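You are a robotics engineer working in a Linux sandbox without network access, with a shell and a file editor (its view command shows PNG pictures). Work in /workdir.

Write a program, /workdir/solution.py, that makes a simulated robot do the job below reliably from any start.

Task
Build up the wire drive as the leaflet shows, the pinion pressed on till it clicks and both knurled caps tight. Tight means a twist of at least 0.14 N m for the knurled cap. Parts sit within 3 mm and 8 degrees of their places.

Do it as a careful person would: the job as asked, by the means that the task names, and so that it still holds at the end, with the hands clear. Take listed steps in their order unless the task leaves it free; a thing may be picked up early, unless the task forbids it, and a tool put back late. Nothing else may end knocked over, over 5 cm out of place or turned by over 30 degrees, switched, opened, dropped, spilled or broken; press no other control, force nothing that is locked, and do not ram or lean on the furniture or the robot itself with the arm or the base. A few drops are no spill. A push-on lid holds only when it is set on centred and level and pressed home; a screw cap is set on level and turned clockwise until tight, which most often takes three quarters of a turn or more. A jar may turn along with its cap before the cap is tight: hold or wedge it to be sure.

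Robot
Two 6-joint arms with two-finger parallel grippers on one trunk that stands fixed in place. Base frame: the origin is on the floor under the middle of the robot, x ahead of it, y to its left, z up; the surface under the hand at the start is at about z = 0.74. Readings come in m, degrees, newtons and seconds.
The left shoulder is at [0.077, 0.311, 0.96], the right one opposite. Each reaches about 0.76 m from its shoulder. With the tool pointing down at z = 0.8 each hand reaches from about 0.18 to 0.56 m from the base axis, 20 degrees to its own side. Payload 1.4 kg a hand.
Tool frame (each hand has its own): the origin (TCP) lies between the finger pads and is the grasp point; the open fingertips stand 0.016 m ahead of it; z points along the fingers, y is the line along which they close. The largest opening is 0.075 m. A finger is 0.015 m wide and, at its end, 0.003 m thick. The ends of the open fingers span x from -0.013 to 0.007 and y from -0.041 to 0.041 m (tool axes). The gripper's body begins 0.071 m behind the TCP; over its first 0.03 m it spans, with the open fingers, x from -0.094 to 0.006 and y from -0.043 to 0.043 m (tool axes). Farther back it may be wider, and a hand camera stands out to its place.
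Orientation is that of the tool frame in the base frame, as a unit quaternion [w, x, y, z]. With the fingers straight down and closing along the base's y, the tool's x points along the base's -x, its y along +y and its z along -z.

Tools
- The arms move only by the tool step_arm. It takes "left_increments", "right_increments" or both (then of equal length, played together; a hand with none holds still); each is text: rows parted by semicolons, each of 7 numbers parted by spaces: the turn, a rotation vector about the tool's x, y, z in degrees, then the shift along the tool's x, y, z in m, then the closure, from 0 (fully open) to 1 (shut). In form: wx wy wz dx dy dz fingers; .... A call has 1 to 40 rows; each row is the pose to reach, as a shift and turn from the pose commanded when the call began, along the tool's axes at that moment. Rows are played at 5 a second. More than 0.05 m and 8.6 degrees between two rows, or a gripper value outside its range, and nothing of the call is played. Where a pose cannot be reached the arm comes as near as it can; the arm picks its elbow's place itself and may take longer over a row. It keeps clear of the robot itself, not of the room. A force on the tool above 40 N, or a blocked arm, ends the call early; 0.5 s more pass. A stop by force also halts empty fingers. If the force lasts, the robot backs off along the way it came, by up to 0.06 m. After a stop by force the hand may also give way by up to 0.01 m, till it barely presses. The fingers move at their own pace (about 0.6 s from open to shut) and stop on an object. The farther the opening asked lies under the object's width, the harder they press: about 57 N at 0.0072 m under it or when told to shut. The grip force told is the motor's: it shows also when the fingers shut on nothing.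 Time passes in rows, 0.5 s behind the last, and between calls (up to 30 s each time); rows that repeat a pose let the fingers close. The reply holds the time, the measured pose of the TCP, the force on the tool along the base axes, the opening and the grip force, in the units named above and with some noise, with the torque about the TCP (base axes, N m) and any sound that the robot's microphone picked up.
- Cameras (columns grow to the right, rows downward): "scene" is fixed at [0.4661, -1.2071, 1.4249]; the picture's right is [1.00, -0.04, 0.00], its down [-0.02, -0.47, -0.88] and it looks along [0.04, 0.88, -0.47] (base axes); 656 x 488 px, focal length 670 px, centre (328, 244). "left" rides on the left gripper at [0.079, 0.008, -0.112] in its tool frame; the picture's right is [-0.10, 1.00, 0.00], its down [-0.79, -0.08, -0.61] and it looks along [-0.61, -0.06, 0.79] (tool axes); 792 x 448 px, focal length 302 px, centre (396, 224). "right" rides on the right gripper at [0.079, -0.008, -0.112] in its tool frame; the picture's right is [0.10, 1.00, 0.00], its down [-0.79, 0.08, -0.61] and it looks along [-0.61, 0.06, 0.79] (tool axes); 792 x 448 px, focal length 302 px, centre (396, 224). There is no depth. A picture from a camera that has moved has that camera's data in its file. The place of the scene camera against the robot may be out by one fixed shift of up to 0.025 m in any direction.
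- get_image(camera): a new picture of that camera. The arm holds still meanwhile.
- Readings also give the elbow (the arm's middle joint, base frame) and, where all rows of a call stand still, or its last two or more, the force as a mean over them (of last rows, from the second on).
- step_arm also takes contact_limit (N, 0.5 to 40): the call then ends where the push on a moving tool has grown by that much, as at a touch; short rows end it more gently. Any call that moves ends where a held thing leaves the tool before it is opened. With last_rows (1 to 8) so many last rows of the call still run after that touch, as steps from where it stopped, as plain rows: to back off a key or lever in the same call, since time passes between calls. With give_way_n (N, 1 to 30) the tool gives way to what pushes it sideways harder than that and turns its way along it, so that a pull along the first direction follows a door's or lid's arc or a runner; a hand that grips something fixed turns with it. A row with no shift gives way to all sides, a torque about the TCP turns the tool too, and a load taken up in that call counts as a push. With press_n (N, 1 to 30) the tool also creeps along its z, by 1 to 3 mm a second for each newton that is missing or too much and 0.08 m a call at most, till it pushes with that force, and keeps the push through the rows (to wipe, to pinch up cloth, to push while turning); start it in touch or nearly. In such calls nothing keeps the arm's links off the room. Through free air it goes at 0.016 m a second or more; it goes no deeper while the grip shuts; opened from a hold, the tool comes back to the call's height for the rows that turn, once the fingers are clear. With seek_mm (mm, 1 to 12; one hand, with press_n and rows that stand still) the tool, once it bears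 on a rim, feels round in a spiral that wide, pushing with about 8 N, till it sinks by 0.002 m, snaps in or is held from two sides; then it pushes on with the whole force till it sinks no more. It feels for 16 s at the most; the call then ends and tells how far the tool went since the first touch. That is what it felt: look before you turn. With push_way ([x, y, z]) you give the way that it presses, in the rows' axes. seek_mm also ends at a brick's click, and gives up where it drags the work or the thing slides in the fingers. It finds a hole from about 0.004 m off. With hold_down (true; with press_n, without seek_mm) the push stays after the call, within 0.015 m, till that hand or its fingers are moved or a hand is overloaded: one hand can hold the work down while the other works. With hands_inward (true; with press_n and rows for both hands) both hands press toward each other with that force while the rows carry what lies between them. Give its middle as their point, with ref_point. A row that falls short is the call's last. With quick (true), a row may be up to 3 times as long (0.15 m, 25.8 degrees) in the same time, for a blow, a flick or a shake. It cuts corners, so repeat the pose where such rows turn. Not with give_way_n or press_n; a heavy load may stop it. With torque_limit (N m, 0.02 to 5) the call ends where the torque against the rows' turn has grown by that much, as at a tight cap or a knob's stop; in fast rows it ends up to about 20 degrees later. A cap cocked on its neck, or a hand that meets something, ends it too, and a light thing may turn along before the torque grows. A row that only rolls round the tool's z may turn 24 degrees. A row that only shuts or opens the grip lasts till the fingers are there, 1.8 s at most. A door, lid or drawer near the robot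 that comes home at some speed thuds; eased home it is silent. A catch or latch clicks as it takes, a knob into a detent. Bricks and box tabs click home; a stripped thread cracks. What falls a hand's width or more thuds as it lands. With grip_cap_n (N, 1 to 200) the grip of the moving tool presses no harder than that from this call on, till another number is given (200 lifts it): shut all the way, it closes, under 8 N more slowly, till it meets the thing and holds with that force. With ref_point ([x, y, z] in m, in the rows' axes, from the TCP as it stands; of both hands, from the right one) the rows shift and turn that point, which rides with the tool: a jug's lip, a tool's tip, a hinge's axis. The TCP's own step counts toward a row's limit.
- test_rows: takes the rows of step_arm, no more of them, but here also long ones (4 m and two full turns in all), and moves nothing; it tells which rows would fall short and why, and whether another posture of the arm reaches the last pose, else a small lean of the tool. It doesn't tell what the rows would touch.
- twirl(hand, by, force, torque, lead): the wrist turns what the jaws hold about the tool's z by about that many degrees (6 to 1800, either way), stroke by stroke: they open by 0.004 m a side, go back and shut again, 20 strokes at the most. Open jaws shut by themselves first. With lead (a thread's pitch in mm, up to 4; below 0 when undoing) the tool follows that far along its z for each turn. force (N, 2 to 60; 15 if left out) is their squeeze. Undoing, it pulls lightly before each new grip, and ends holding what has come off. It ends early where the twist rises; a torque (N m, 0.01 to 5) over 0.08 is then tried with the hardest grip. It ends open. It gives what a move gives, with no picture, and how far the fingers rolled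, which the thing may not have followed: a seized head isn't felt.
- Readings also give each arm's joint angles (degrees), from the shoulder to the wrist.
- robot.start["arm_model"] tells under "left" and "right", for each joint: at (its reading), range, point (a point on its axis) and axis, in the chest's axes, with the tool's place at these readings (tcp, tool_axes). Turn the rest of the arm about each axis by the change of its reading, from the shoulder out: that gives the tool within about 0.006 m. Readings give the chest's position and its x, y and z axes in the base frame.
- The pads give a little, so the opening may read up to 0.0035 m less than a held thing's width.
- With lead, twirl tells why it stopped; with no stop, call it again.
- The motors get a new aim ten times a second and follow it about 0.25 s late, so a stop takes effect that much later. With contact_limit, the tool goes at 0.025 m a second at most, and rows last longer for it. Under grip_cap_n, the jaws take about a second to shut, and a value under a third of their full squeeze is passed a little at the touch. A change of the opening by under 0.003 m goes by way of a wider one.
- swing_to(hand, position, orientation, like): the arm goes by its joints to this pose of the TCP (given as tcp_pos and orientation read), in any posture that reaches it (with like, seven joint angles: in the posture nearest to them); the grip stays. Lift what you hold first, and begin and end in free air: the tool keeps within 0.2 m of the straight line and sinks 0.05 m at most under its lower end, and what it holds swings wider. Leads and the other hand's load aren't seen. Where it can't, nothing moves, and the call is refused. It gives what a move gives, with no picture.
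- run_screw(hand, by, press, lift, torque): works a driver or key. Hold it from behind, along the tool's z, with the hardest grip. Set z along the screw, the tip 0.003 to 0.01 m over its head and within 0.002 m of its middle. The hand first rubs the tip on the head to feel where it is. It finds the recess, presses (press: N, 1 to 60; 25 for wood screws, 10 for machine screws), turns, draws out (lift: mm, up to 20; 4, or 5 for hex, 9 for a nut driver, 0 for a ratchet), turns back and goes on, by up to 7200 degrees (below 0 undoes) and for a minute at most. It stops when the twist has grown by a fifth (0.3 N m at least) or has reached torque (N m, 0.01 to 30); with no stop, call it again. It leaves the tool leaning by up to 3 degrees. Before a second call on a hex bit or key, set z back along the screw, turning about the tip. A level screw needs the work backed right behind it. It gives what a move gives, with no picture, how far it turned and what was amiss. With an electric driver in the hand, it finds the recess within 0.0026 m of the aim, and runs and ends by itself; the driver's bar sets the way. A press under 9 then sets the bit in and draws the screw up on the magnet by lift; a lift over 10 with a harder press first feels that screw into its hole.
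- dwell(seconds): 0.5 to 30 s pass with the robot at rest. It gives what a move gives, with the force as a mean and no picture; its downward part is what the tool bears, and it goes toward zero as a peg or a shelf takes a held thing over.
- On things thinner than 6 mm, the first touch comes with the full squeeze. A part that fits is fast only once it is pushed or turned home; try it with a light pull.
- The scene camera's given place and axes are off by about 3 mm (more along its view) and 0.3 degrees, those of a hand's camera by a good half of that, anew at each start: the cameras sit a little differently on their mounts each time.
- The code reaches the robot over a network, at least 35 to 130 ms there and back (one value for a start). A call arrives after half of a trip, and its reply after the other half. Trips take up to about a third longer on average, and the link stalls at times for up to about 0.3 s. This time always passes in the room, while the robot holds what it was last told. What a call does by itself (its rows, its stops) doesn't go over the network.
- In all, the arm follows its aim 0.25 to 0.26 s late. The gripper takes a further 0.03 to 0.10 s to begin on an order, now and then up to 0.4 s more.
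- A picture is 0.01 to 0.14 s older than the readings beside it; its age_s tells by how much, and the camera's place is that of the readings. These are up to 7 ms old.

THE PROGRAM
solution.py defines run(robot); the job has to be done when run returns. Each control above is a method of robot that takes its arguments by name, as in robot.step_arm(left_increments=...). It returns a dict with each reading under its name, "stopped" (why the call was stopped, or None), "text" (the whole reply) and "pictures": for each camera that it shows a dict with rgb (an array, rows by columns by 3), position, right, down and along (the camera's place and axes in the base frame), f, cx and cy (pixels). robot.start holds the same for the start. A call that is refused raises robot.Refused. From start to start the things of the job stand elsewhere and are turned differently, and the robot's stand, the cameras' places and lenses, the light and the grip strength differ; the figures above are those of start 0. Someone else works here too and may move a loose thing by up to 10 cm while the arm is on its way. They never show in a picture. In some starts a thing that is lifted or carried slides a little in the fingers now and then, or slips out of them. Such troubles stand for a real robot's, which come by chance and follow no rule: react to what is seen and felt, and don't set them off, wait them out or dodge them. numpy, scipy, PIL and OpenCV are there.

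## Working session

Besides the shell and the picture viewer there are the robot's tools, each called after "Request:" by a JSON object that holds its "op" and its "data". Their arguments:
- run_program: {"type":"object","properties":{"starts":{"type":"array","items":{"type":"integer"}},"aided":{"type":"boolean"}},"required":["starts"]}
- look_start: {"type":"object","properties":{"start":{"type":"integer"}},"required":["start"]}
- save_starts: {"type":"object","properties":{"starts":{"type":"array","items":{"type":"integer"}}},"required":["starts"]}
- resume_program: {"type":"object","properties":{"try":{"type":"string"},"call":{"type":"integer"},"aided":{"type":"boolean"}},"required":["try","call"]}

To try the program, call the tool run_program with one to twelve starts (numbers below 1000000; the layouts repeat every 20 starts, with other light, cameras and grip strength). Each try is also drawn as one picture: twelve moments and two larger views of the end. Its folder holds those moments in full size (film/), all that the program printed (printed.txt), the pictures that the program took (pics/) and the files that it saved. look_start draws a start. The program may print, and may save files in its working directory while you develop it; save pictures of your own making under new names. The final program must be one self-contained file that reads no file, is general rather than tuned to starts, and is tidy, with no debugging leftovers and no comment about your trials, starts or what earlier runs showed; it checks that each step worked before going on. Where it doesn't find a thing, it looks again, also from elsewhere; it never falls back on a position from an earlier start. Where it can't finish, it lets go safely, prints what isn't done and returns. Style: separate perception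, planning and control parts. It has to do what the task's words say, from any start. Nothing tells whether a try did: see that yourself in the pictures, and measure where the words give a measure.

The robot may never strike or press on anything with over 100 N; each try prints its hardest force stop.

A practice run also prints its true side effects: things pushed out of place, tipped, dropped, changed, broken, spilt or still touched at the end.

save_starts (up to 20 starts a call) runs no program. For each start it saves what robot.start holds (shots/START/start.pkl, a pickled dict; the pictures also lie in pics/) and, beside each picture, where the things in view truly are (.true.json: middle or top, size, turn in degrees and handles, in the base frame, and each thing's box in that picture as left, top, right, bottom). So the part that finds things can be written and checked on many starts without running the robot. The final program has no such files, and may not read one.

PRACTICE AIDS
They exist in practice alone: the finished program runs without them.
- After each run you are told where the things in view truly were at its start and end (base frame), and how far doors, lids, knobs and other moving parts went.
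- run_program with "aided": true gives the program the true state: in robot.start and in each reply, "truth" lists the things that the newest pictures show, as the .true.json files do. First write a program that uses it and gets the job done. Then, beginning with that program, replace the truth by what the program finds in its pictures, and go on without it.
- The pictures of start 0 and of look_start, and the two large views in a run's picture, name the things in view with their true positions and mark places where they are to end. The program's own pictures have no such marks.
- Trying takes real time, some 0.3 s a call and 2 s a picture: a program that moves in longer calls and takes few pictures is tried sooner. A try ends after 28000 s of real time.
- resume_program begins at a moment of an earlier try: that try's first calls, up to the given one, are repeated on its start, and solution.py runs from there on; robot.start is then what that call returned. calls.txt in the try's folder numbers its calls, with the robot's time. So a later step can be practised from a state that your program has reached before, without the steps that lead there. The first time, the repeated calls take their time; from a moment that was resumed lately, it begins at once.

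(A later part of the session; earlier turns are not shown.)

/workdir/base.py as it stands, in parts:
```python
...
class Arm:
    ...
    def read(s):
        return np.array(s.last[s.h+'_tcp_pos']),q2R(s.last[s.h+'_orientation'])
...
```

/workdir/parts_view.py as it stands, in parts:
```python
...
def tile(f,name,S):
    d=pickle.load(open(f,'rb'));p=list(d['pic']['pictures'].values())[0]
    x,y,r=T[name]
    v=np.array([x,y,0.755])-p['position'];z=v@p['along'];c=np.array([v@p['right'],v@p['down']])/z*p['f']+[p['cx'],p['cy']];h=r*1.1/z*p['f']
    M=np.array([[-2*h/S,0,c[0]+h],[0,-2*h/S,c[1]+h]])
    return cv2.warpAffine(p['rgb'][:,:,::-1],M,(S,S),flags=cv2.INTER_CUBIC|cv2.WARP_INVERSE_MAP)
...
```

View /workdir/v/a.png

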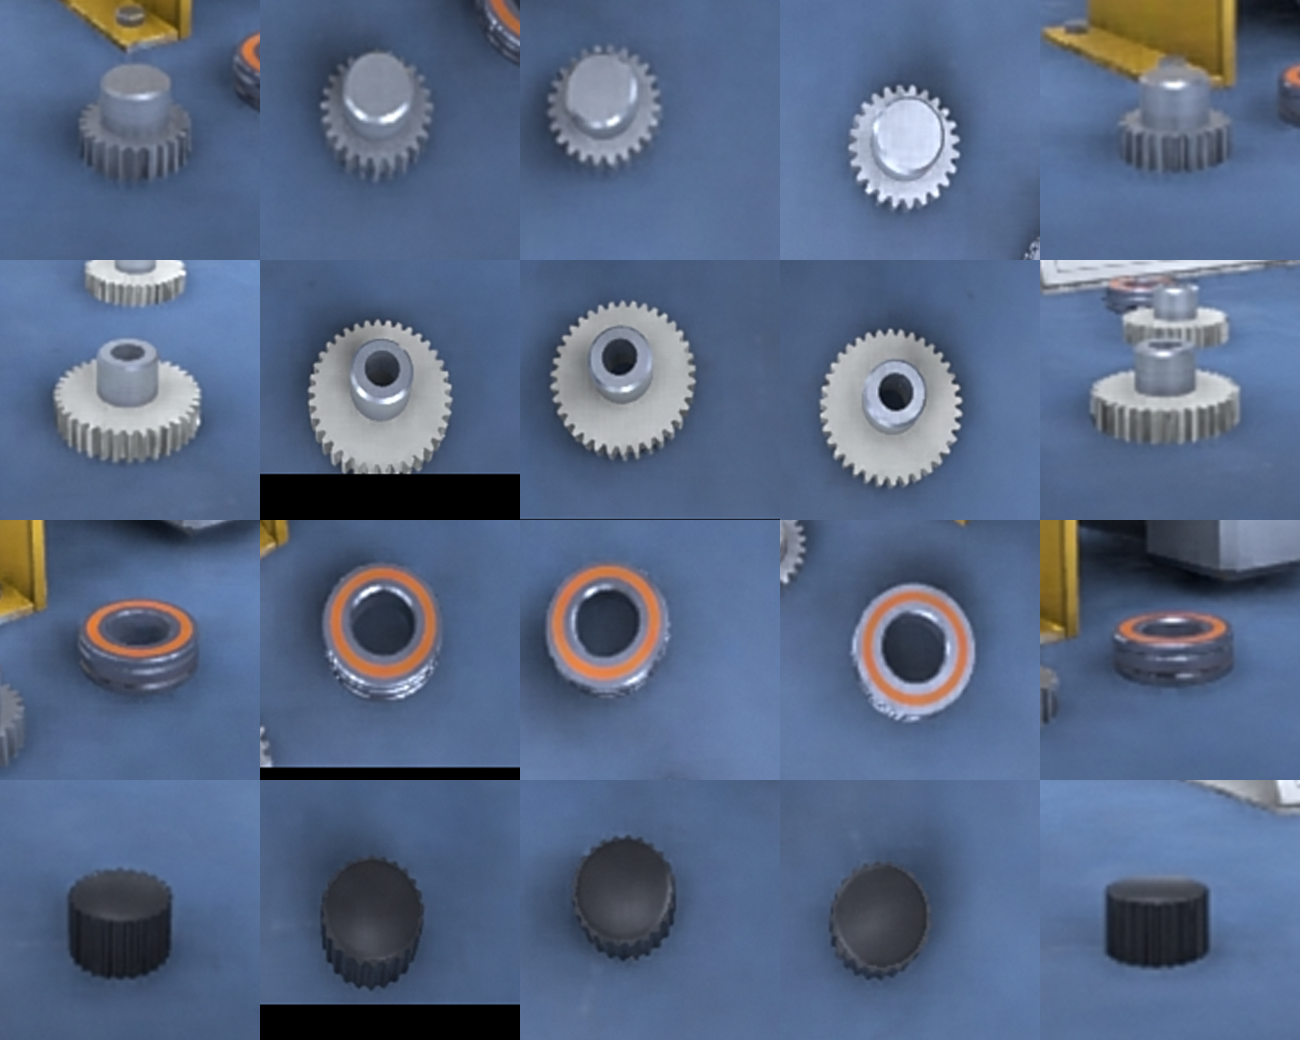

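View /workdir/v/b.png

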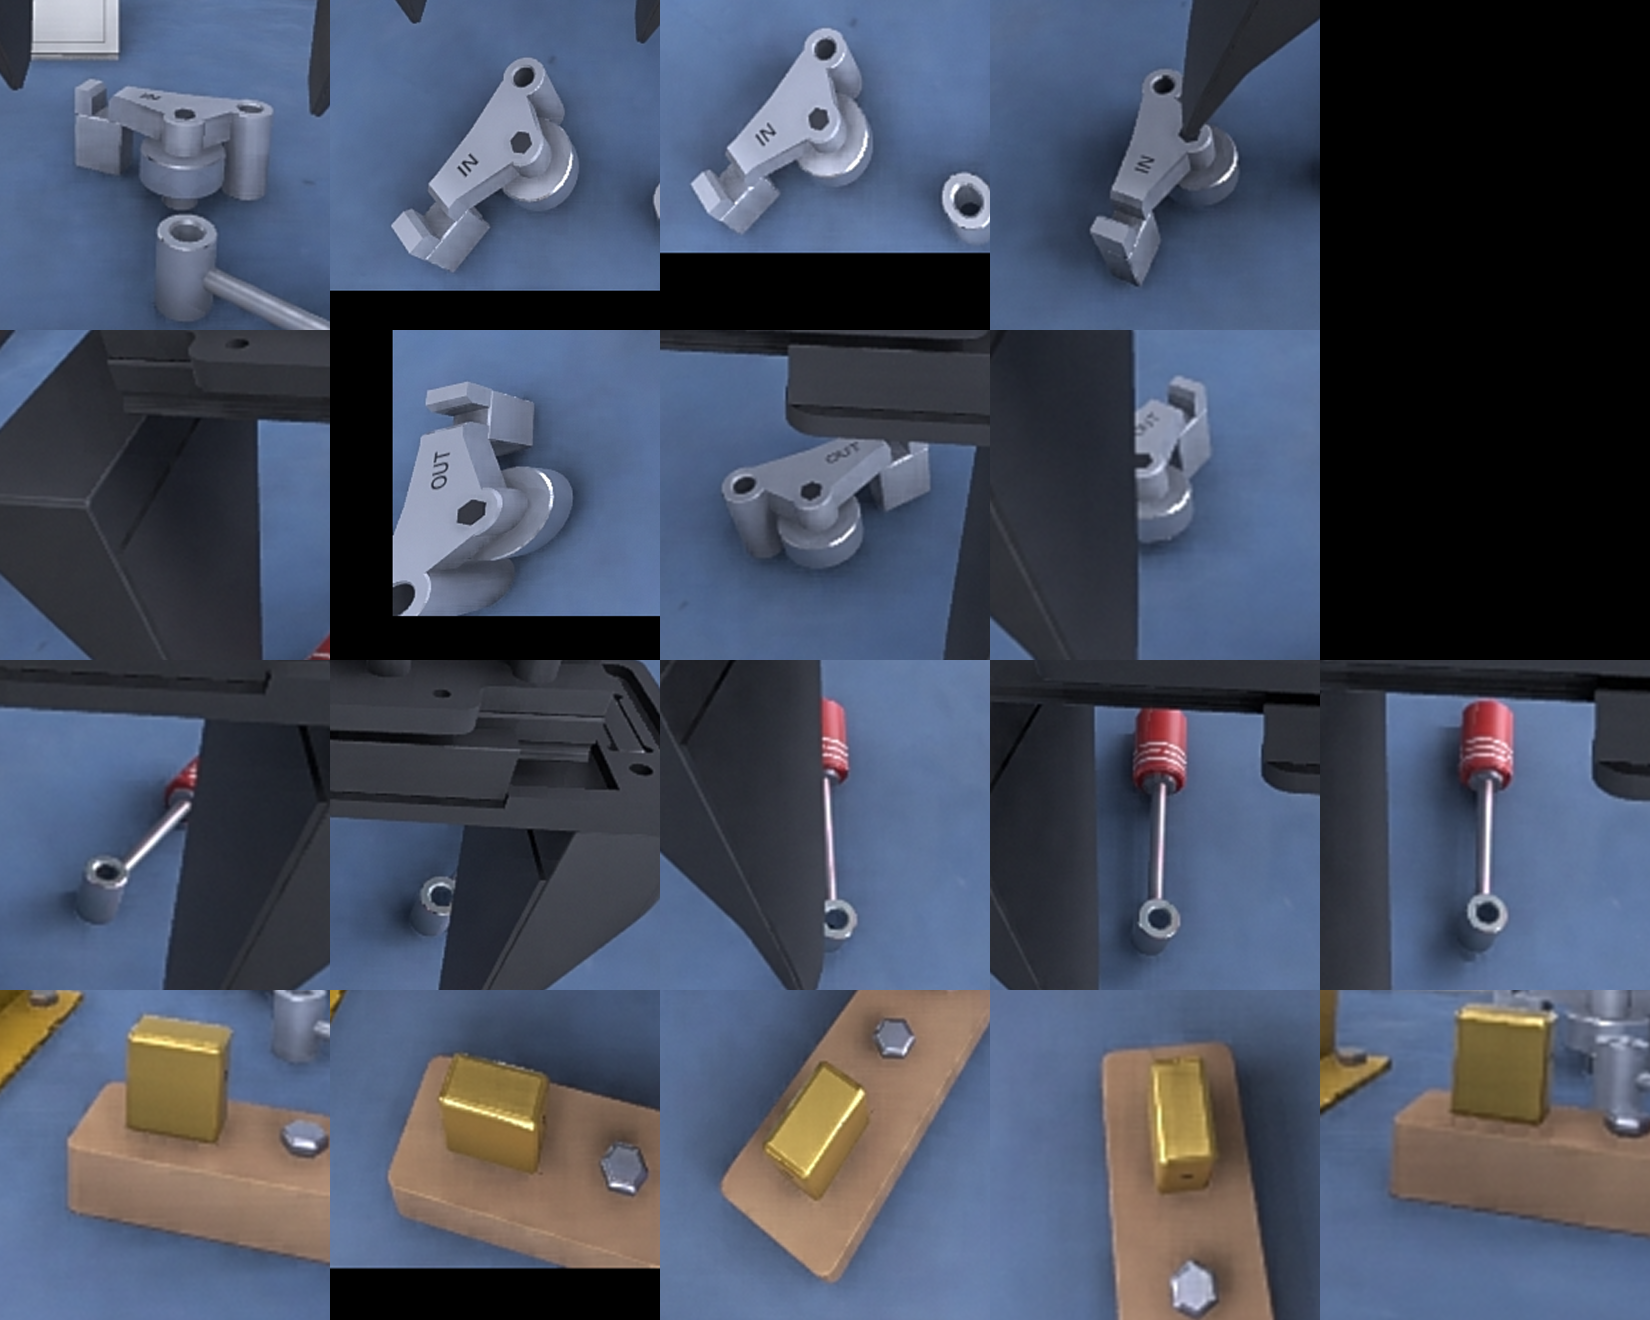

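```bash
cd /workdir; grep -n -A14 skip runs/006_start0/log.txt | cut -c1-170 | head -24; python3 - <<'E'
import pickle
for n in ('armI03','armO00'):
    d=pickle.load(open(f'runs/006_start0/{n}.pkl','rb'));print([l for l in d['r']['text'].split('\n') if not l.startswith(('left','chest'))])
print(d['pic']['truth'][:1])
E
```

```text
94:skip armI 6.384163939512459 25 0
95-right t 160.0 cmd [ 0.5725 -0.2427  0.9   ] err mm [ 0.1  0.6 -3.7] deg [0.1 0.2 0. ] F [-1.3, -0.6, -1.5] q [ 6.4 30.9 90.7 18.6 90.   0.1]
96-right t 162.8 cmd [ 0.6304 -0.2775  0.9   ] err mm [3.4 0.7 2.8] deg [-0.3 -1.4  0.5] F [-1.5, 0.0, -0.1] q [-2.4 68.5 17.7 72.6 87.1 61.3]
97-right t 164.0 cmd [ 0.6304 -0.2775  0.8156] err mm [-4.5  0.4 -6.8] deg [-0.1  1.3  0.4] F [5.2, -0.2, -0.7] q [-2.4 64.8 45.9 50.8 87.1 61.3]
98-right t 165.3 cmd [ 0.6304 -0.2775  0.9   ] err mm [2.  0.5 3.2] deg [-0.3 -1.3  0.3] F [-2.6, 0.0, 1.0] q [-2.4 66.6 21.5 70.8 87.1 61.3]
99-right t 166.3 cmd [ 0.5913 -0.2146  0.9   ] err mm [ 33.4 -58.7  -4.9] deg [  45.     5.1 -125.3] F [-0.1, 0.4, 0.0] q [-1.8 68.1 19.6 72.7 87.2 55.6]
100-right t 167.1 cmd [ 0.5913 -0.2146  0.8872] err mm [ 38.5 -54.    2.4] deg [  45.7    4.9 -124.7] F [1.4, 0.1, 0.2] q [-1.3 69.1 19.2 71.5 87.2 55.7]
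101-right t 168.0 cmd [ 0.5913 -0.2146  0.9   ] err mm [ 32.9 -57.4  -3.5] deg [  45.2    5.1 -125.1] F [1.0, 0.4, -0.2] q [-1.6 66.9 21.8 71.6 87.2 55.6]
102-right t 169.4 cmd [ 0.4964 -0.2512  0.9   ] err mm [133.5   2.7  10.3] deg [ 36.2  21.4 -72.5] F [-1.0, 0.6, -0.1] q [ 2.4 67.1 18.  76.1 95.3 77.7]
103-right t 170.6 cmd [ 0.4964 -0.2512  0.8164] err mm [142.1  55.5  34.5] deg [ 36.5  21.  -72.6] F [-0.8, 0.2, 0.4] q [ 8.  67.1 31.8 62.6 97.2 83.3]
104-right t 171.9 cmd [ 0.4964 -0.2512  0.9   ] err mm [133.2   0.9   5.1] deg [ 35.7  21.5 -73.6] F [-0.8, -0.7, -0.4] q [ 2.4 68.  17.  76.9 96.  78.5]
105-right t 173.7 cmd [ 0.5663 -0.4013  0.9   ] err mm [-60.6  73.2 -63.7] deg [ 36.   21.1 -72.9] F [2.3, -0.4, -0.6] q [-9.  39.4 84.8 49.2 90.6 80.7]
106-right t 174.9 cmd [ 0.5663 -0.4013  0.8152] err mm [-54.  125.2 -40. ] deg [ 36.1  21.1 -72.5] F [-3.3, -1.9, 9.5] q [-2.1 45.7 88.9 38.7 91.2 87.1]
107:skip armO -11.309932474020213 25 0
108-right t 176.2 cmd [ 0.5663 -0.4013  0.9   ] err mm [-61.4  73.3 -66.1] deg [ 36.1  21.1 -73.1] F [1.5, 0.0, -0.9] q [-9.  39.4 85.3 48.8 90.6 80.9]
109-right t 178.4 cmd [ 0.6109 -0.452   0.9   ] err mm [-132.8   93.8  -91.8] deg [ 25.7  19.1 -51.5] F [-0.8, 0.2, -0.9] q [-18.1  38.3  96.8  45.8  77.4 117.4]
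110-right t 179.2 cmd [ 0.6109 -0.452   0.8156] err mm [-132.7   97.1  -13. ] deg [ 25.9  18.7 -51.4] F [-0.3, -0.2, 1.7] q [-17.8  38.4  98.1  43.9  77.1 117.7]
111-right t 180.5 cmd [ 0.6109 -0.452   0.9   ] err mm [-125.2   53.3  -27.6] deg [ 26.   19.1 -51.6] F [-1.2, 0.0, 0.2] q [-23.1  36.9  83.2  61.7  77.2 112.4]
112-right t 183.9 cmd [ 0.627  -0.3716  0.9   ] err mm [-77.3 -10.7 -20.8] deg [  36.3   14.7 -102.6] F [-3.7, 0.8, -1.0] q [-16.5  67.3  25.   82.9  76.9  31.8]
113-right t 185.1 cmd [ 0.627  -0.3716  0.8156] err mm [-75.3  37.8  -1.5] deg [  33.7   18.6 -103.4] F [-0.8, 0.0, 1.1] q [-11.3  68.2  38.6  71.5  76.8  36.7]
114-right t 186.3 cmd [ 0.627  -0.3716  0.9   ] err mm [-78.4  -9.6 -19.9] deg [  36.1   14.7 -102.6] F [-3.2, 1.5, -1.1] q [-16.4  67.   25.4  83.   76.9  31.9]
115-right t 188.6 cmd [ 0.4912 -0.3862  0.9   ] err mm [52.1 79.6 22.7] deg [ 36.   28.2 -74.1] F [-3.1, 0.4, -1.5] q [-5.1 53.9 38.7 86.1 92.5 84.5]
116-right t 189.8 cmd [ 0.4912 -0.3862  0.8164] err mm [ 48.  136.4  45.3] deg [ 35.6  29.2 -74.5] F [3.3, -0.4, 0.4] q [ 1.6 51.9 56.3 71.8 92.4 91.3]
117-right t 191.0 cmd [ 0.4912 -0.3862  0.9   ] err mm [50.4 79.9 25. ] deg [ 36.1  28.2 -74.6] F [-3.7, 0.2, -0.1] q [-5.1 53.1 39.5 86.1 92.5 85. ]
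['time_s: 170.6', 'right_tcp_pos: [0.6385, -0.1957, 0.8509]', 'right_orientation: [0.157, 0.61, 0.774, 0.072]', 'right_force: [-0.8, 0.2, 0.4]', 'right_wrist_torque: [-0.03, 0.02, 0.02]', 'right_finger_gap: 0.075', 'right_grasp_force: 0.1', 'right_joint angles: [8.0, 67.1, 0.0, 31.8, 62.6, 97.2, 83.3]', 'right_elbow: [0.3184, -0.2633, 1.0622]', "right joints allow a turn about the tool's z of: [30.0, -10.0]"]
['time_s: 174.9', 'right_tcp_pos: [0.5123, -0.2761, 0.7752]', 'right_orientation: [0.05, 0.702, 0.71, 0.032]', 'right_force: [-3.3, -1.9, 9.5]', 'right_wrist_torque: [-0.07, 0.36, 0.07]', 'right_finger_gap: 0.075', 'right_grasp_force: 0.1', 'right_joint angles: [-2.1, 45.7, 0.0, 88.9, 38.7, 91.2, 87.1]', 'right_elbow: [0.2679, -0.3091, 1.1455]', "right joints allow a turn about the tool's z of: [20.0, -210.0]"]
[{'name': 'brass wire guide', 'centre': [0.49, -0.235, 0.766], 'size': [0.022, 0.012, 0.032], 'yaw': -90.0, 'tilt': 0, 'foot_top_z': [0.75, 0.782]}]
```

```bash
cd /workdir; mkdir -p src; cat > src/a_geometry.py <<'E'
import itertools

import cv2
import numpy as np
from scipy.spatial import ConvexHull
from scipy.spatial.transform import Rotation

MM = 1e-3
UP = np.array([0.0, 0.0, 1.0])


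# ----------------------------------------------------------------------------
# Geometry. Poses are 4 x 4 matrices; lengths are in m, and angles in degrees
# except within rotation vectors.
# ----------------------------------------------------------------------------

def unit(v):
    v = np.asarray(v, float)
    return v / np.maximum(np.linalg.norm(v, axis=-1, keepdims=True), 1e-12)


def wrap(angle):
    return (angle + 180.0) % 360.0 - 180.0


def turn(vector):
    return cv2.Rodrigues(np.asarray(vector, float))[0]


def turn_vector(matrix):
    return Rotation.from_matrix(matrix[:3, :3]).as_rotvec()


def turn_z(angle):
    return turn(UP * np.radians(angle))


def pose(position=(0.0, 0.0, 0.0), rotation=None):
    result = np.eye(4)
    result[:3, 3] = position
    if rotation is not None:
        result[:3, :3] = rotation
    return result


def level_pose(position, yaw=0.0):
    return pose(position, turn_z(yaw))


def inverse(frame):
    return pose(-frame[:3, :3].T @ frame[:3, 3], frame[:3, :3].T)


def apply(frame, points):
    return np.asarray(points, float) @ frame[:3, :3].T + frame[:3, 3]


def shifted(frame, offset):
    return pose(frame[:3, 3] + offset, frame[:3, :3])


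def raised(frame, height):
    return shifted(frame, UP * height)


def turned_about(frame, point, rotation):
    return pose(point + rotation @ (frame[:3, 3] - point), rotation @ frame[:3, :3])


def nudged(frame, step):
    """The frame after a small shift and turn along its own axes."""
    return frame @ pose(step[:3], turn(step[3:]))


def step_between(first, second):
    relative = inverse(first) @ second
    return np.r_[relative[:3, 3], turn_vector(relative)]


def distance_between(first, second):
    """How far two poses lie apart: a length and an angle."""
    step = step_between(first, second)
    return np.linalg.norm(step[:3]), np.degrees(np.linalg.norm(step[3:]))


def blend(first, second, share):
    return nudged(first, share * step_between(first, second))


def yaw_of(frame):
    return np.degrees(np.arctan2(frame[1, 0] - frame[0, 1], frame[0, 0] + frame[1, 1]))


def lean_of(frame):
    return np.degrees(np.arccos(np.clip(frame[2, 2], -1.0, 1.0)))


def spread(shift_mm, turn_deg):
    """Covariance of a pose along its own axes."""
    return np.diag(np.r_[np.ones(3) * shift_mm * MM, np.radians(np.ones(3) * turn_deg)] ** 2)


def carried(covariance, relative):
    """A pose covariance, told for a frame that is fixed to the first at `relative`."""
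    back = relative[:3, :3].T
    x, y, z = relative[:3, 3]
    lever = np.array([[0, z, -y], [-z, 0, x], [y, -x, 0]])
    change = np.block([[back, back @ lever], [np.zeros((3, 3)), back]])
    return change @ covariance @ change.T


E
cat > src/b_shape.py <<'E'
# ----------------------------------------------------------------------------
# Shapes: convex solids, for hiding and collisions, and the edges they show.
# Their figures are given in mm.
# ----------------------------------------------------------------------------

class Shape:
    """An edge sample is a point on the axis of a rounded edge. It shows while the cosine
    between its outward direction and the direction to the eye lies within its range."""

    SPACING = 1.6
    OUTLINE, CREASE, NOOK, PAINT = (-0.72, 0.72), (-0.72, 1.1), (0.72, 1.1), (0.1, 1.1)

    def __init__(self):
        self.solids, self.rows = [], []

    def solid(self, corners):
        corners = np.asarray(corners, float) * MM
        planes = np.unique(np.round(ConvexHull(corners).equations, 7), axis=0)
        middle = (corners.min(0) + corners.max(0)) / 2
        self.solids.append((planes, middle, np.linalg.norm(corners - middle, axis=1).max(), corners))
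        return self

    def samples(self, points, tangents, outward, radius, shows):
        count = len(points)
        full = [np.broadcast_to(a, (count, 3)) for a in (np.asarray(points) * MM, unit(tangents), unit(outward))]
        rest = np.tile([radius * MM, *shows, len(self.solids) - 1], (count, 1))
        self.rows.append(np.hstack(full + [rest]))

    def line(self, start, end, outward, shows, radius=0.0):
        start, end = np.asarray(start, float), np.asarray(end, float)
        count = max(1, round(np.linalg.norm(end - start) / self.SPACING))
        shares = (np.arange(count)[:, None] + 0.5) / count
        self.samples(start + shares * (end - start), end - start, outward, radius, shows)
        return self

    @staticmethod
    def spokes(axis, count):
        first = unit(np.cross(axis, [1, 0, 0] if abs(axis[0]) < 0.9 else [0, 1, 0]))
        angles = np.arange(count)[:, None] * 2 * np.pi / count
        return np.cos(angles) * first + np.sin(angles) * np.cross(axis, first)

    def ring(self, middle, radius, shows, outward=0.0, axis=UP, rounding=0.0, upward=1.0):
        spokes = self.spokes(axis, max(16, 4 * round(2 * np.pi * radius / self.SPACING / 4)))
        self.samples(middle + spokes * radius, np.cross(axis, spokes),
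                     outward * spokes + upward * axis, rounding, shows)
        return self

    def rod(self, start, end, radius, rounding=0.0, foot=OUTLINE, head=OUTLINE, sides=True):
        start, end = np.asarray(start, float), np.asarray(end, float)
        axis = unit(end - start)
        spokes = self.spokes(axis, 12) * radius
        self.solid(np.vstack([start + spokes, end + spokes]))
        for spoke in self.spokes(axis, 4) if sides else ():
            self.line(start + axis * rounding, end - axis * rounding, spoke, (-0.7071, 0.7071), radius)
        if head:
            self.ring(end - axis * rounding, radius - rounding, head, 1.0, axis, rounding)
        if foot == self.NOOK:
            self.ring(start, radius, foot, 1.0, axis)
        elif foot:
            self.ring(start + axis * rounding, radius - rounding, foot, 1.0, axis, rounding, -1.0)
        return self

    def pin(self, x, y, radius, low, high, rounding=0.0, **ends):
        return self.rod((x, y, low), (x, y, high), radius, rounding, **ends)

    def prism(self, outline, low, high, rounding=0.0, foot=OUTLINE, head=OUTLINE, upright=None, skip=()):
        """An upright prism on a convex outline that runs anticlockwise."""
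        outline = np.c_[np.asarray(outline, float), np.zeros(len(outline))]
        self.solid(np.vstack([outline + UP * low, outline + UP * high]))
        normals = unit(np.cross(np.roll(outline, -1, 0) - outline, UP))
        between = unit(normals + np.roll(normals, 1, 0))
        cosines = np.sum(between * normals, axis=1)
        inner = outline - between * (rounding / cosines)[:, None]
        for i, normal in enumerate(normals):
            a, b = inner[i], inner[(i + 1) % len(inner)]
            if i in skip:
                continue
            if head:
                self.line(a + UP * (high - rounding), b + UP * (high - rounding), normal + UP, head, rounding)
            if foot == self.NOOK:
                self.line(a + UP * low + normal * rounding, b + UP * low + normal * rounding, normal + UP, foot)
            elif foot:
                self.line(a + UP * (low + rounding), b + UP * (low + rounding), normal - UP, foot, rounding)
            sine = np.sqrt(max(0.0, 1 - cosines[i] ** 2))
            self.line(a + UP * (low + rounding), a + UP * (high - rounding), between[i],
                      (-sine, upright or sine), rounding)
        return self

    def box(self, x, y, z, rounding=0.0, **ends):
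        return self.prism([(x[0], y[0]), (x[1], y[0]), (x[1], y[1]), (x[0], y[1])], *z, rounding, **ends)

    def slot(self, x, y, z):
        corners = np.array([(x[0], y[0], z), (x[1], y[0], z), (x[1], y[1], z), (x[0], y[1], z)])
        for a, b in zip(corners, np.roll(corners, -1, 0)):
            self.line(a, b, UP, self.PAINT)
        return self

    def done(self):
        rows = np.vstack(self.rows) if self.rows else np.zeros((0, 13))
        self.points, self.tangents, self.outward = rows[:, 0:3], rows[:, 3:6], rows[:, 6:9]
        self.radius, self.least, self.most, self.owner = rows[:, 9:13].T
        self.corners = np.vstack([solid[3] for solid in self.solids])
        return self

    def edges(self, eye):
        """Each sample's point as seen from the eye, and whether it faces the eye."""
        sight = eye - self.points
        sight -= self.tangents * np.sum(sight * self.tangents, axis=1, keepdims=True)
        reach = np.linalg.norm(sight, axis=1, keepdims=True)
        sight /= reach
        facing = np.sum(sight * self.outward, axis=1)
        side = np.cross(self.tangents, sight)
        side *= np.where(np.sum(side * self.outward, axis=1) < 0, -1.0, 1.0)[:, None]
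        radius = self.radius[:, None]
        return self.points + radius * unit(side + sight * radius / reach), (facing > self.least) & (facing <= self.most)

    def hides(self, eye, points, margin=-0.3 * MM, owner=None):
        """Which points lie behind this shape, grown by the margin."""
        hidden = np.zeros(len(points), bool)
        rays = points - eye
        lengths = np.linalg.norm(rays, axis=1)
        for index, (planes, middle, size, _) in enumerate(self.solids):
            along = rays @ (middle - eye) / lengths
            near = np.sum((middle - eye) ** 2) - along ** 2 < (size + abs(margin)) ** 2
            near = np.flatnonzero(near & ~hidden if owner is None else near & ~hidden & (owner != index))
            if len(near):
                rate = rays[near] @ planes[:, :3].T
                rate[np.abs(rate) < 1e-12] = 1e-12
                meets = (margin - planes[:, :3] @ eye - planes[:, 3]) / rate
                enters = np.where(rate < 0, meets, 0.0).max(1)
                leaves = np.where(rate > 0, meets, np.inf).min(1)
                hidden[near] = (enters < leaves) & (enters < 1 - 0.5 * MM / lengths[near])
        return hidden

    def gap(self, points):
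        """Roughly the least distance of the points from this shape; below 0 within it."""
        return min((points @ planes[:, :3].T + planes[:, 3]).max(1).min() for planes, *_ in self.solids)


E
cat > src/d_fit.py <<'E'
# ----------------------------------------------------------------------------
# Perception: fitting a shape's edges to pictures
# ----------------------------------------------------------------------------

class View:
    """A picture with its camera's pose, and the shapes that may hide things in it:
    each given with its pose and a margin."""

    def __init__(self, picture, camera, screens=()):
        self.rgb = np.asarray(picture["rgb"])
        self.image = cv2.GaussianBlur(self.rgb.astype(np.float32), (0, 0), 0.6)
        self.focal = picture["f"]
        self.centre = np.array([picture["cx"], picture["cy"]]) - 0.5
        self.camera, self.screens = camera, list(screens)

    def project(self, points):
        local = apply(inverse(self.camera), points)
        return self.centre + self.focal * local[..., :2] / np.maximum(local[..., 2:], 1e-3)

    def rays(self, pixels):
        flat = (np.asarray(pixels, float) - self.centre) / self.focal
        return np.concatenate([flat, np.ones_like(flat[..., :1])], axis=-1) @ self.camera[:3, :3].T

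    def on_level(self, pixels, height):
        rays, eye = self.rays(pixels), self.camera[:3, 3]
        return eye + rays * (height - eye[2]) / np.minimum(rays[..., 2:], -1e-3)

    def shows(self, points, border=4):
        """Which points lie within the picture and behind none of its screens."""
        pixels = self.project(points)
        seen = np.all((pixels > border) & (pixels < np.array(self.rgb.shape[1::-1]) - 1 - border), axis=1)
        seen &= apply(inverse(self.camera), points)[:, 2] > 0.02
        for shape, frame, margin in self.screens:
            back = inverse(frame)
            seen[seen] = ~shape.hides(apply(back, self.camera[:3, 3]), apply(back, points[seen]), margin)
        return seen

    def colours(self, pixels):
        grid = np.asarray(pixels, np.float32)
        return cv2.remap(self.image, grid[..., 0], grid[..., 1], cv2.INTER_LINEAR, borderMode=cv2.BORDER_REPLICATE)


class EdgeProbe:
    """The visible edge samples of a shape in one view, and the picture's edges across each."""

    STEP = 0.5
    FAINT, STRONG = 2.0, 9.0

    def __init__(self, view, shape, frame):
        self.view = view
        eye = apply(inverse(frame), view.camera[:3, 3])
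        points, seen = shape.edges(eye)
        seen[seen] = view.shows(apply(frame, points[seen]))
        seen[seen] = ~shape.hides(eye, points[seen], owner=shape.owner[seen])
        self.index, self.points = np.flatnonzero(seen), points[seen]
        self.pixels = view.project(apply(frame, self.points))
        along = view.project(apply(frame, self.points + shape.tangents[seen] * 0.2 * MM)) - self.pixels
        self.weight = np.minimum(1.0, np.linalg.norm(along, axis=1) * shape.SPACING / 0.2 / 2.5)
        self.along = unit(along)
        self.normal = self.along @ np.array([[0.0, 1.0], [-1.0, 0.0]])

    def search(self, reach):
        """Notes each sample's colour steps, with their strength, within so many pixels."""
        across = np.arange(-reach - 1, reach + 1.01, self.STEP)
        line = self.pixels[:, None] + across[None, :, None] * self.normal[:, None]
        colours = sum(self.view.colours(line + k * self.along[:, None]) for k in (-1, 0, 1)) / 3
        slope = np.linalg.norm(colours[:, 2:] - colours[:, :-2], axis=2) / (2 * self.STEP)
        before, here, after = slope[:, :-2], slope[:, 1:-1], slope[:, 2:]
        peak = (here >= before) & (here > after) & (here > self.FAINT)
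        bend = np.minimum(before - 2 * here + after, -1e-6)
        self.offsets = across[2:-2] + self.STEP * np.clip(0.5 * (before - after) / bend, -1, 1)
        rival = cv2.dilate(here, np.ones((1, 13), np.uint8))
        self.strength = peak * np.minimum(1.0, here / self.STRONG) * here / np.maximum(rival, 1e-6)

    def match(self, frame, blur):
        """Each sample's miss, in pixels, to its likeliest edge, and that edge's weight."""
        moved = np.sum((self.view.project(apply(frame, self.points)) - self.pixels) * self.normal, axis=1)
        misses = self.offsets - moved[:, None]
        weights = self.strength / (1 + (misses / blur) ** 2) ** 2
        rows, best = np.arange(len(misses)), weights.argmax(1)
        return misses[rows, best], weights[rows, best] * self.weight

    def jacobian(self, frame):
        relative = inverse(self.view.camera) @ frame
        local = apply(relative, self.points)
        pull = np.c_[self.normal, -np.sum(self.normal * local[:, :2], axis=1) / local[:, 2]]
        pull = (pull * self.view.focal / local[:, 2:]) @ relative[:3, :3]
        return np.c_[pull, np.cross(self.points, pull)]

    def best_shifts(self, reach, count, slack=1):
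        """The shifts in the picture, within so many pixels, that lay the samples best on edges."""
        margin = reach + slack + 2
        low = np.floor(self.pixels.min(0)).astype(int) - margin
        size = np.ceil(self.pixels.max(0)).astype(int) + margin + 1 - low
        patch = self.view.colours(np.dstack(np.meshgrid(np.arange(size[0]), np.arange(size[1]))) + low)
        right, down = (cv2.Sobel(patch, cv2.CV_32F, *order, scale=0.125) for order in ((1, 0), (0, 1)))
        sectors = np.round(np.arctan2(self.normal[:, 1], self.normal[:, 0]) * 8 / np.pi).astype(int) % 8
        score = np.zeros((2 * reach + 1, 2 * reach + 1), np.float32)
        for sector in np.unique(sectors):
            cos, sin = float(np.cos(sector * np.pi / 8)), float(np.sin(sector * np.pi / 8))
            crossing = np.linalg.norm(cos * right + sin * down, axis=2)
            running = np.linalg.norm(cos * down - sin * right, axis=2)
            edge = np.clip(crossing - 1.5 * running - 1.0, 0, self.STRONG) / self.STRONG
            edge = cv2.dilate(edge, np.ones((2 * slack + 1, 2 * slack + 1), np.uint8))
            chosen = sectors == sector
            for (x, y), weight in zip(np.round(self.pixels[chosen]).astype(int) - low, self.weight[chosen]):
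                score += float(weight) * edge[y - reach:y + reach + 1, x - reach:x + reach + 1]
        score = cv2.GaussianBlur(score, (0, 0), 1.0) / self.weight.sum()
        rows, columns = np.nonzero(score >= cv2.dilate(score, np.ones((7, 7), np.uint8)))
        order = np.argsort(-score[rows, columns])[:count]
        return [(score[rows[i], columns[i]], np.array([columns[i], rows[i]]) - reach) for i in order]


class Fit:
    """A fitted pose with its covariance, the share of the visible edges that the pictures
    bear out, and how many samples were visible."""

    def __init__(self, frame, covariance, score=0.0, count=0.0):
        self.frame, self.covariance, self.score, self.count = frame, covariance, score, count


def fit_shape(views, shape, prior, covariance, first=None, blurs=(3.0, 1.5, 0.8)):
    """The pose that lays the shape's edges on those of the views, within the prior's covariance."""
    edge_noise = 1.0
    stiffness = np.linalg.inv(covariance)
    frame = prior if first is None else first
    for blur in blurs:
        probes = [EdgeProbe(view, shape, frame) for view in views]
        probes = [probe for probe in probes if len(probe.points) > 3]
        if not probes:
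            return Fit(prior, covariance)
        for probe in probes:
            probe.search(round(2 * blur + 3))
        for _ in range(4):
            information, pull = stiffness.copy(), stiffness @ step_between(frame, prior)
            for probe in probes:
                misses, weights = probe.match(frame, blur)
                jacobian = probe.jacobian(frame)
                information += (jacobian.T * weights) @ jacobian / edge_noise ** 2
                pull += (jacobian.T * weights) @ misses / edge_noise ** 2
            frame = nudged(frame, np.linalg.solve(information, pull))
    count = sum(probe.weight.sum() for probe in probes)
    score = sum(probe.match(frame, 1.5)[1].sum() for probe in probes) / count
    return Fit(frame, np.linalg.inv(information), score, count)


def search_shape(view, shape, priors, covariance, reach, keep=4, slack=1):
    """Like fit_shape, for priors that may be off by so many pixels: tries the best few matches."""
    trials = []
    for prior in priors:
        probe = EdgeProbe(view, shape, prior)
        if len(probe.points) > 8:
            trials += [(score, shift, prior, probe) for score, shift in probe.best_shifts(reach, keep, slack)]
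    best = Fit(priors[0], covariance)
    for _, shift, prior, probe in sorted(trials, key=lambda trial: -trial[0])[:keep]:
        jacobian = probe.jacobian(prior)
        step = np.linalg.solve(jacobian.T @ jacobian / len(jacobian) + 0.05 * np.linalg.inv(covariance),
                               jacobian.T @ (probe.normal @ shift) / len(jacobian))
        fit = fit_shape([view], shape, prior, covariance, nudged(prior, step), (slack + 2.0, 2.5, 1.5, 0.8))
        if fit.count > 0.5 * probe.weight.sum() and fit.score > best.score:
            best = fit
    return best


E
cat > dev.py <<'E'
import glob,pickle,sys,os,time
def load(upto='z'):
    src=''.join(open(f).read() for f in sorted(glob.glob('/workdir/src/*.py')) if os.path.basename(f)[0]<=upto)
    open('/workdir/_all.py','w').write(src)
load(os.environ.get('UPTO','z'))
from _all import *
def campose(p):
    return pose(p['position'],Rotation.from_matrix(np.array([p['right'],p['down'],p['along']]).T).as_matrix())
def tcp(r,h):
    q=r[h+'_orientation'];return pose(r[h+'_tcp_pos'],Rotation.from_quat([*q[1:],q[0]]).as_matrix())
def draw(view,items,sc=2,crop=None,size=None):
    im=cv2.resize(view.rgb[:,:,::-1],None,fx=sc,fy=sc,interpolation=cv2.INTER_CUBIC)
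    allp=[]
    for sh,fr in items:
        pr=EdgeProbe(view,sh,fr)
        if len(pr.points)<1: continue
        pr.search(4);m,w=pr.match(fr,1.5);w=w/np.maximum(pr.weight,1e-6)
        for u,ww in zip(pr.pixels,w):
            cv2.circle(im,tuple(np.round(((u+.5)*sc-.5)*8).astype(int)),7,(0,255,0) if ww>0.5 else (0,255,255) if ww>0.2 else (0,0,255),-1,cv2.LINE_AA,3)
        allp.append(pr.pixels)
    if crop is not None and allp:
        P=(allp[0] if crop=='first' else np.vstack(allp))*sc;c=(P.min(0)+P.max(0))/2;h=(P.max(0)-P.min(0))/2+8*sc
        h=np.array(size)*max(h/np.array(size))
        M=np.array([[-2*h[0]/size[0],0,c[0]+h[0]],[0,-2*h[1]/size[1],c[1]+h[1]]])
        return cv2.warpAffine(im,M,size,flags=cv2.INTER_LINEAR|cv2.WARP_INVERSE_MAP)
    return im[::-1,::-1].copy()
def sheet(ims,cols,out):
    ims=list(ims)
    while len(ims)%cols: ims.append(np.zeros_like(ims[0]))
    cv2.imwrite(out,np.vstack([np.hstack(ims[i:i+cols]) for i in range(0,len(ims),cols)]))
def label(im,t):
    cv2.putText(im,t,(3,14),0,0.5,(0,0,0),3);cv2.putText(im,t,(3,14),0,0.5,(255,255,255),1);return im
def refine(build,P,obs,fixed=(),rounds=6,sig=2.0,blurs=(2,1.5,1,1,0.8,0.8,0.8,0.8)):
    """obs: list of [view,frame,prior,cov]"""
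    keys=[k for k in P if k not in fixed];P=dict(P);P0=dict(P)
    for it in range(rounds):
        sh=build(P);alts=[]
        for k in keys:
            for e in (0.002,-0.002,0.0003):
                a=build({**P,k:P[k]+e})
                if len(a.points)==len(sh.points):break
            else: print('bad',k);a=sh
            alts.append((a,e))
        H=np.eye(len(keys))/sig**2;g=np.array([P0[k]-P[k] for k in keys])/sig**2;sc=[]
        for o in obs:
            f=fit_shape([o[0]],sh,o[2],o[3],o[1],(1.5,blurs[it]));o[1]=f.frame;sc.append(f.score)
            pr=EdgeProbe(o[0],sh,o[1])
            if len(pr.points)<10:continue
            pr.search(7);m,w=pr.match(o[1],blurs[it]);J=pr.jacobian(o[1]);eye=apply(inverse(o[1]),o[0].camera[:3,3])
            B=np.array([np.sum((a.edges(eye)[0][pr.index]-pr.points)*J[:,:3],1)/e for a,e in alts]).T
            B[np.abs(B)>50]=0
            A=(J.T*w)@J+np.linalg.inv(o[3]);C=(J.T*w)@B
            H+=(B.T*w)@B-C.T@np.linalg.solve(A,C);g+=(B.T*w)@m-C.T@np.linalg.solve(A,(J.T*w)@m+np.linalg.inv(o[3])@step_between(o[1],o[2]))
        d=np.linalg.solve(H,g)
        for k,x in zip(keys,d):P[k]+=x
    print('score',np.round(np.mean(sc),3),np.round(np.min(sc),3))
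    return {k:round(float(v),2) for k,v in P.items()}
E
cat > plate_fit.py <<'E'
from dev import *
def finger(sign):
    pts=[(x,sign*y,z) for x,y,z in [(-6,0,17),(4,0,17),(-6,3,17),(4,3,17),(8,0,0),(8,10,0),(8,0,-75),(8,34,-55),(8,34,-75),(-94,0,-75),(-94,30,-75),(-94,0,-55)]]
    return Shape().solid(pts).done()
FING={s:finger(s) for s in(1,-1)}
BODY=Shape().box((-94,10),(-70,70),(-110,-58)).done()
def screens(T,gap):
    return [(FING[s],T@pose((0,s*gap/2,0)),0.003) for s in(1,-1)]+[(BODY,T,0.003)]
P=dict(ys=31.8,rs=5,zs=22,rt=4,zt=28.6,xm=-13.7,rm=4,zm=14.2,xp=-9.2,yp=67.1,rp=4,zp=33.8,rb=7.5,zb=14,xv=51.8,yv=13,rv=3.5,zv=28.6,
 xl=19.2,sw=3.5,sl=6,yb=91.3,sw2=3.5,sl2=5,x0=-35.2,x1=71.9,w0=-106.5,w1=106.5,th=10,c=1.0,cp=0.8,zw=16,rw=2.5,yw0=-57,yw1=-120)
def build(P):
    globals().update(P);S=Shape()
    S.solid([(x,y,z) for x in(x0,x1) for y in(w0,w1) for z in(0,-th)])
    k=7
    for a,b,n in(((x0+c,w0+k),(x0+c,w1-k),(-1,0)),((x1-c,w0+k),(x1-c,w1-k),(1,0)),((x0+k,w0+c),(x1-k,w0+c),(0,-1)),((x0+k,w1-c),(x1-k,w1-c),(0,1))):
        S.line((*a,-c),(*b,-c),(*n,1),S.OUTLINE,c);S.line((*a,-th+c),(*b,-th+c),(*n,-1),S.OUTLINE,c)
    S.slot((xl-sw,xl+sw),(-sl,sl),0);S.slot((xl-sw2,xl+sw2),(yb-sl2,yb+sl2),0)
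    S.pin(xm,0,rm,0,zm,cp,foot=S.NOOK)
    for s in(1,-1):
        S.pin(0,s*ys,rs,0,zs,cp,foot=S.NOOK);S.pin(0,s*ys,rt,zs,zt,cp,foot=None)
        S.pin(xp,s*yp,rb,0,zb,0,foot=S.NOOK,head=None);S.pin(xp,s*yp,rp,zb,zp,cp,foot=S.NOOK)
        S.pin(xv,s*yv,rv,0,zv,cp,foot=S.NOOK)
    S.rod((xl,yw0,zw),(xl,yw1,zw),rw,0.3)
    S.solid([(x,y,z) for x in(xl-11,xl+11) for y in(-102,-82) for z in(0,26)])
    return S.done()
T0=pose((0.5176,-0.052,0.8108))
def get(f):
    d=pickle.load(open(f,'rb'));h,p=list(d['pic']['pictures'].items())[0];T=tcp(d['r'],h)
    return View(p,campose(p),screens(T,d['r'][h+'_finger_gap'])),T,d
if __name__=='__main__':
    sh=build(P);obs=[];fs=sorted(glob.glob('runs/005_start*/[lr]*[0-9].pkl'));t=time.time()
    for f in fs:
        v,T,d=get(f);cov=carried(spread(8,3),inverse(T)@T0)
        ft=search_shape(v,sh,[T0],cov,40,3,3);obs.append([v,ft.frame,T0,cov,ft.score,f])
    print(time.time()-t,np.round(np.sort([o[4] for o in obs]),2)[::5])
    good=[o for o in obs if o[4]>0.35]
    P=refine(build,P,good,fixed=('ys',),rounds=8);print(P)
    sh=build(P)
    sheet([label(draw(o[0],[(sh,o[1])],3,'all',(800,450)),o[5][8:]) for o in (good[2],good[30],good[50],good[100])],2,'v/a.png')
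    pickle.dump((P,[(o[1],o[4],o[5]) for o in obs]),open('plate.pkl','wb'))
E
python3 plate_fit.py
```

```text
62.594502449035645 [0.35 0.53 0.56 0.57 0.58 0.59 0.6  0.61 0.62 0.62 0.63 0.64 0.65 0.65
 0.66 0.66 0.68 0.69 0.69 0.7  0.7  0.71 0.72 0.72 0.74 0.75 0.78]
score 0.791 0.56
{'ys': 31.8, 'rs': 4.82, 'zs': 23.28, 'rt': 3.92, 'zt': 29.24, 'xm': -14.0, 'rm': 3.76, 'zm': 14.67, 'xp': -9.89, 'yp': 67.55, 'rp': 3.94, 'zp': 35.06, 'rb': 7.89, 'zb': 14.91, 'xv': 51.68, 'yv': 12.92, 'rv': 3.84, 'zv': 30.2, 'xl': 18.64, 'sw': 3.32, 'sl': 7.16, 'yb': 92.67, 'sw2': 3.19, 'sl2': 5.78, 'x0': -36.25, 'x1': 72.08, 'w0': -106.93, 'w1': 106.95, 'th': 11.45, 'c': -0.36, 'cp': 2.29, 'zw': 15.91, 'rw': 1.87, 'yw0': -56.63, 'yw1': -122.96}
```

View /workdir/v/a.png

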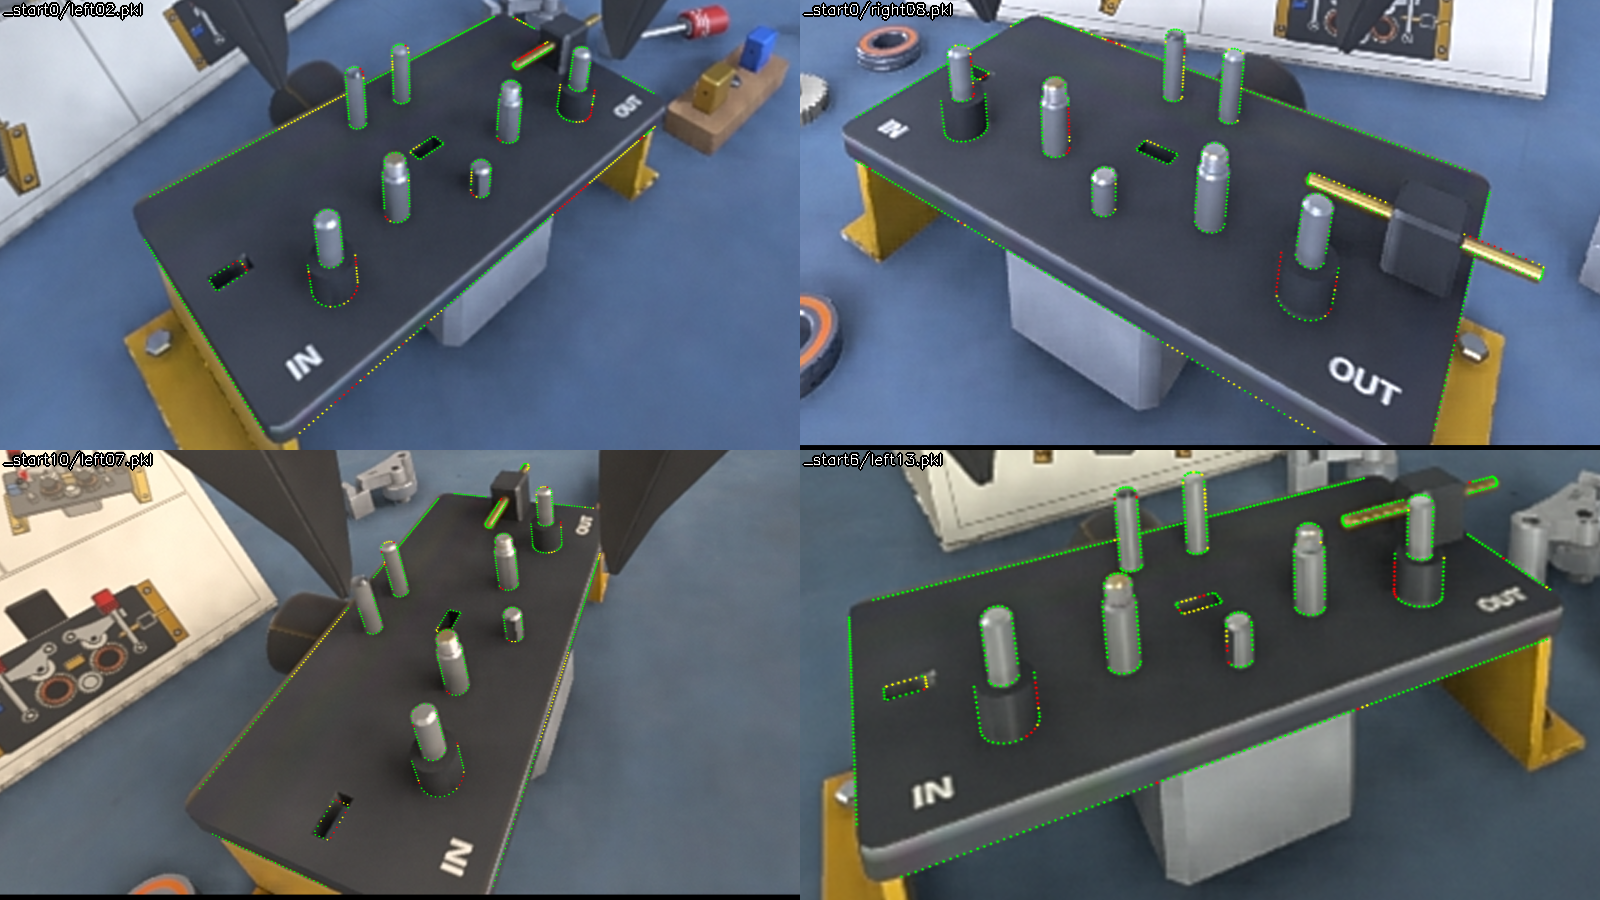

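```bash
cd /workdir; cat > ortho.py <<'E'
from plate_fit import *
P,obs=pickle.load(open('plate.pkl','rb'));sh=build(P)
S=5;X,Y=np.meshgrid(np.arange(80*S,-45*S,-1)/S,np.arange(120*S,-120*S,-1)/S,indexing='ij');G=np.dstack([X,Y,0*X])*MM
st=[]
for fr,sc,f in obs:
    if 'start0' not in f: continue
    v,T,d=get(f)
    if v.camera[2,3]<0.98: continue
    st.append(v.colours(v.project(apply(fr,G))).astype(np.uint8))
im=np.clip(np.median(st,0)*2,0,255).astype(np.uint8)[:,:,::-1].copy()
for x in range(-40,81,10):cv2.line(im,(0,(80-x)*S),(8,(80-x)*S),(0,255,255));cv2.putText(im,str(x),(10,(80-x)*S+4),0,.4,(0,255,255))
for y in range(-110,111,10):cv2.line(im,((120-y)*S,0),((120-y)*S,8),(0,255,255));cv2.putText(im,str(y),((120-y)*S-8,20),0,.4,(0,255,255))
cv2.imwrite('v/a.png',im)
E
python3 ortho.py
```

```text
(no output)
```

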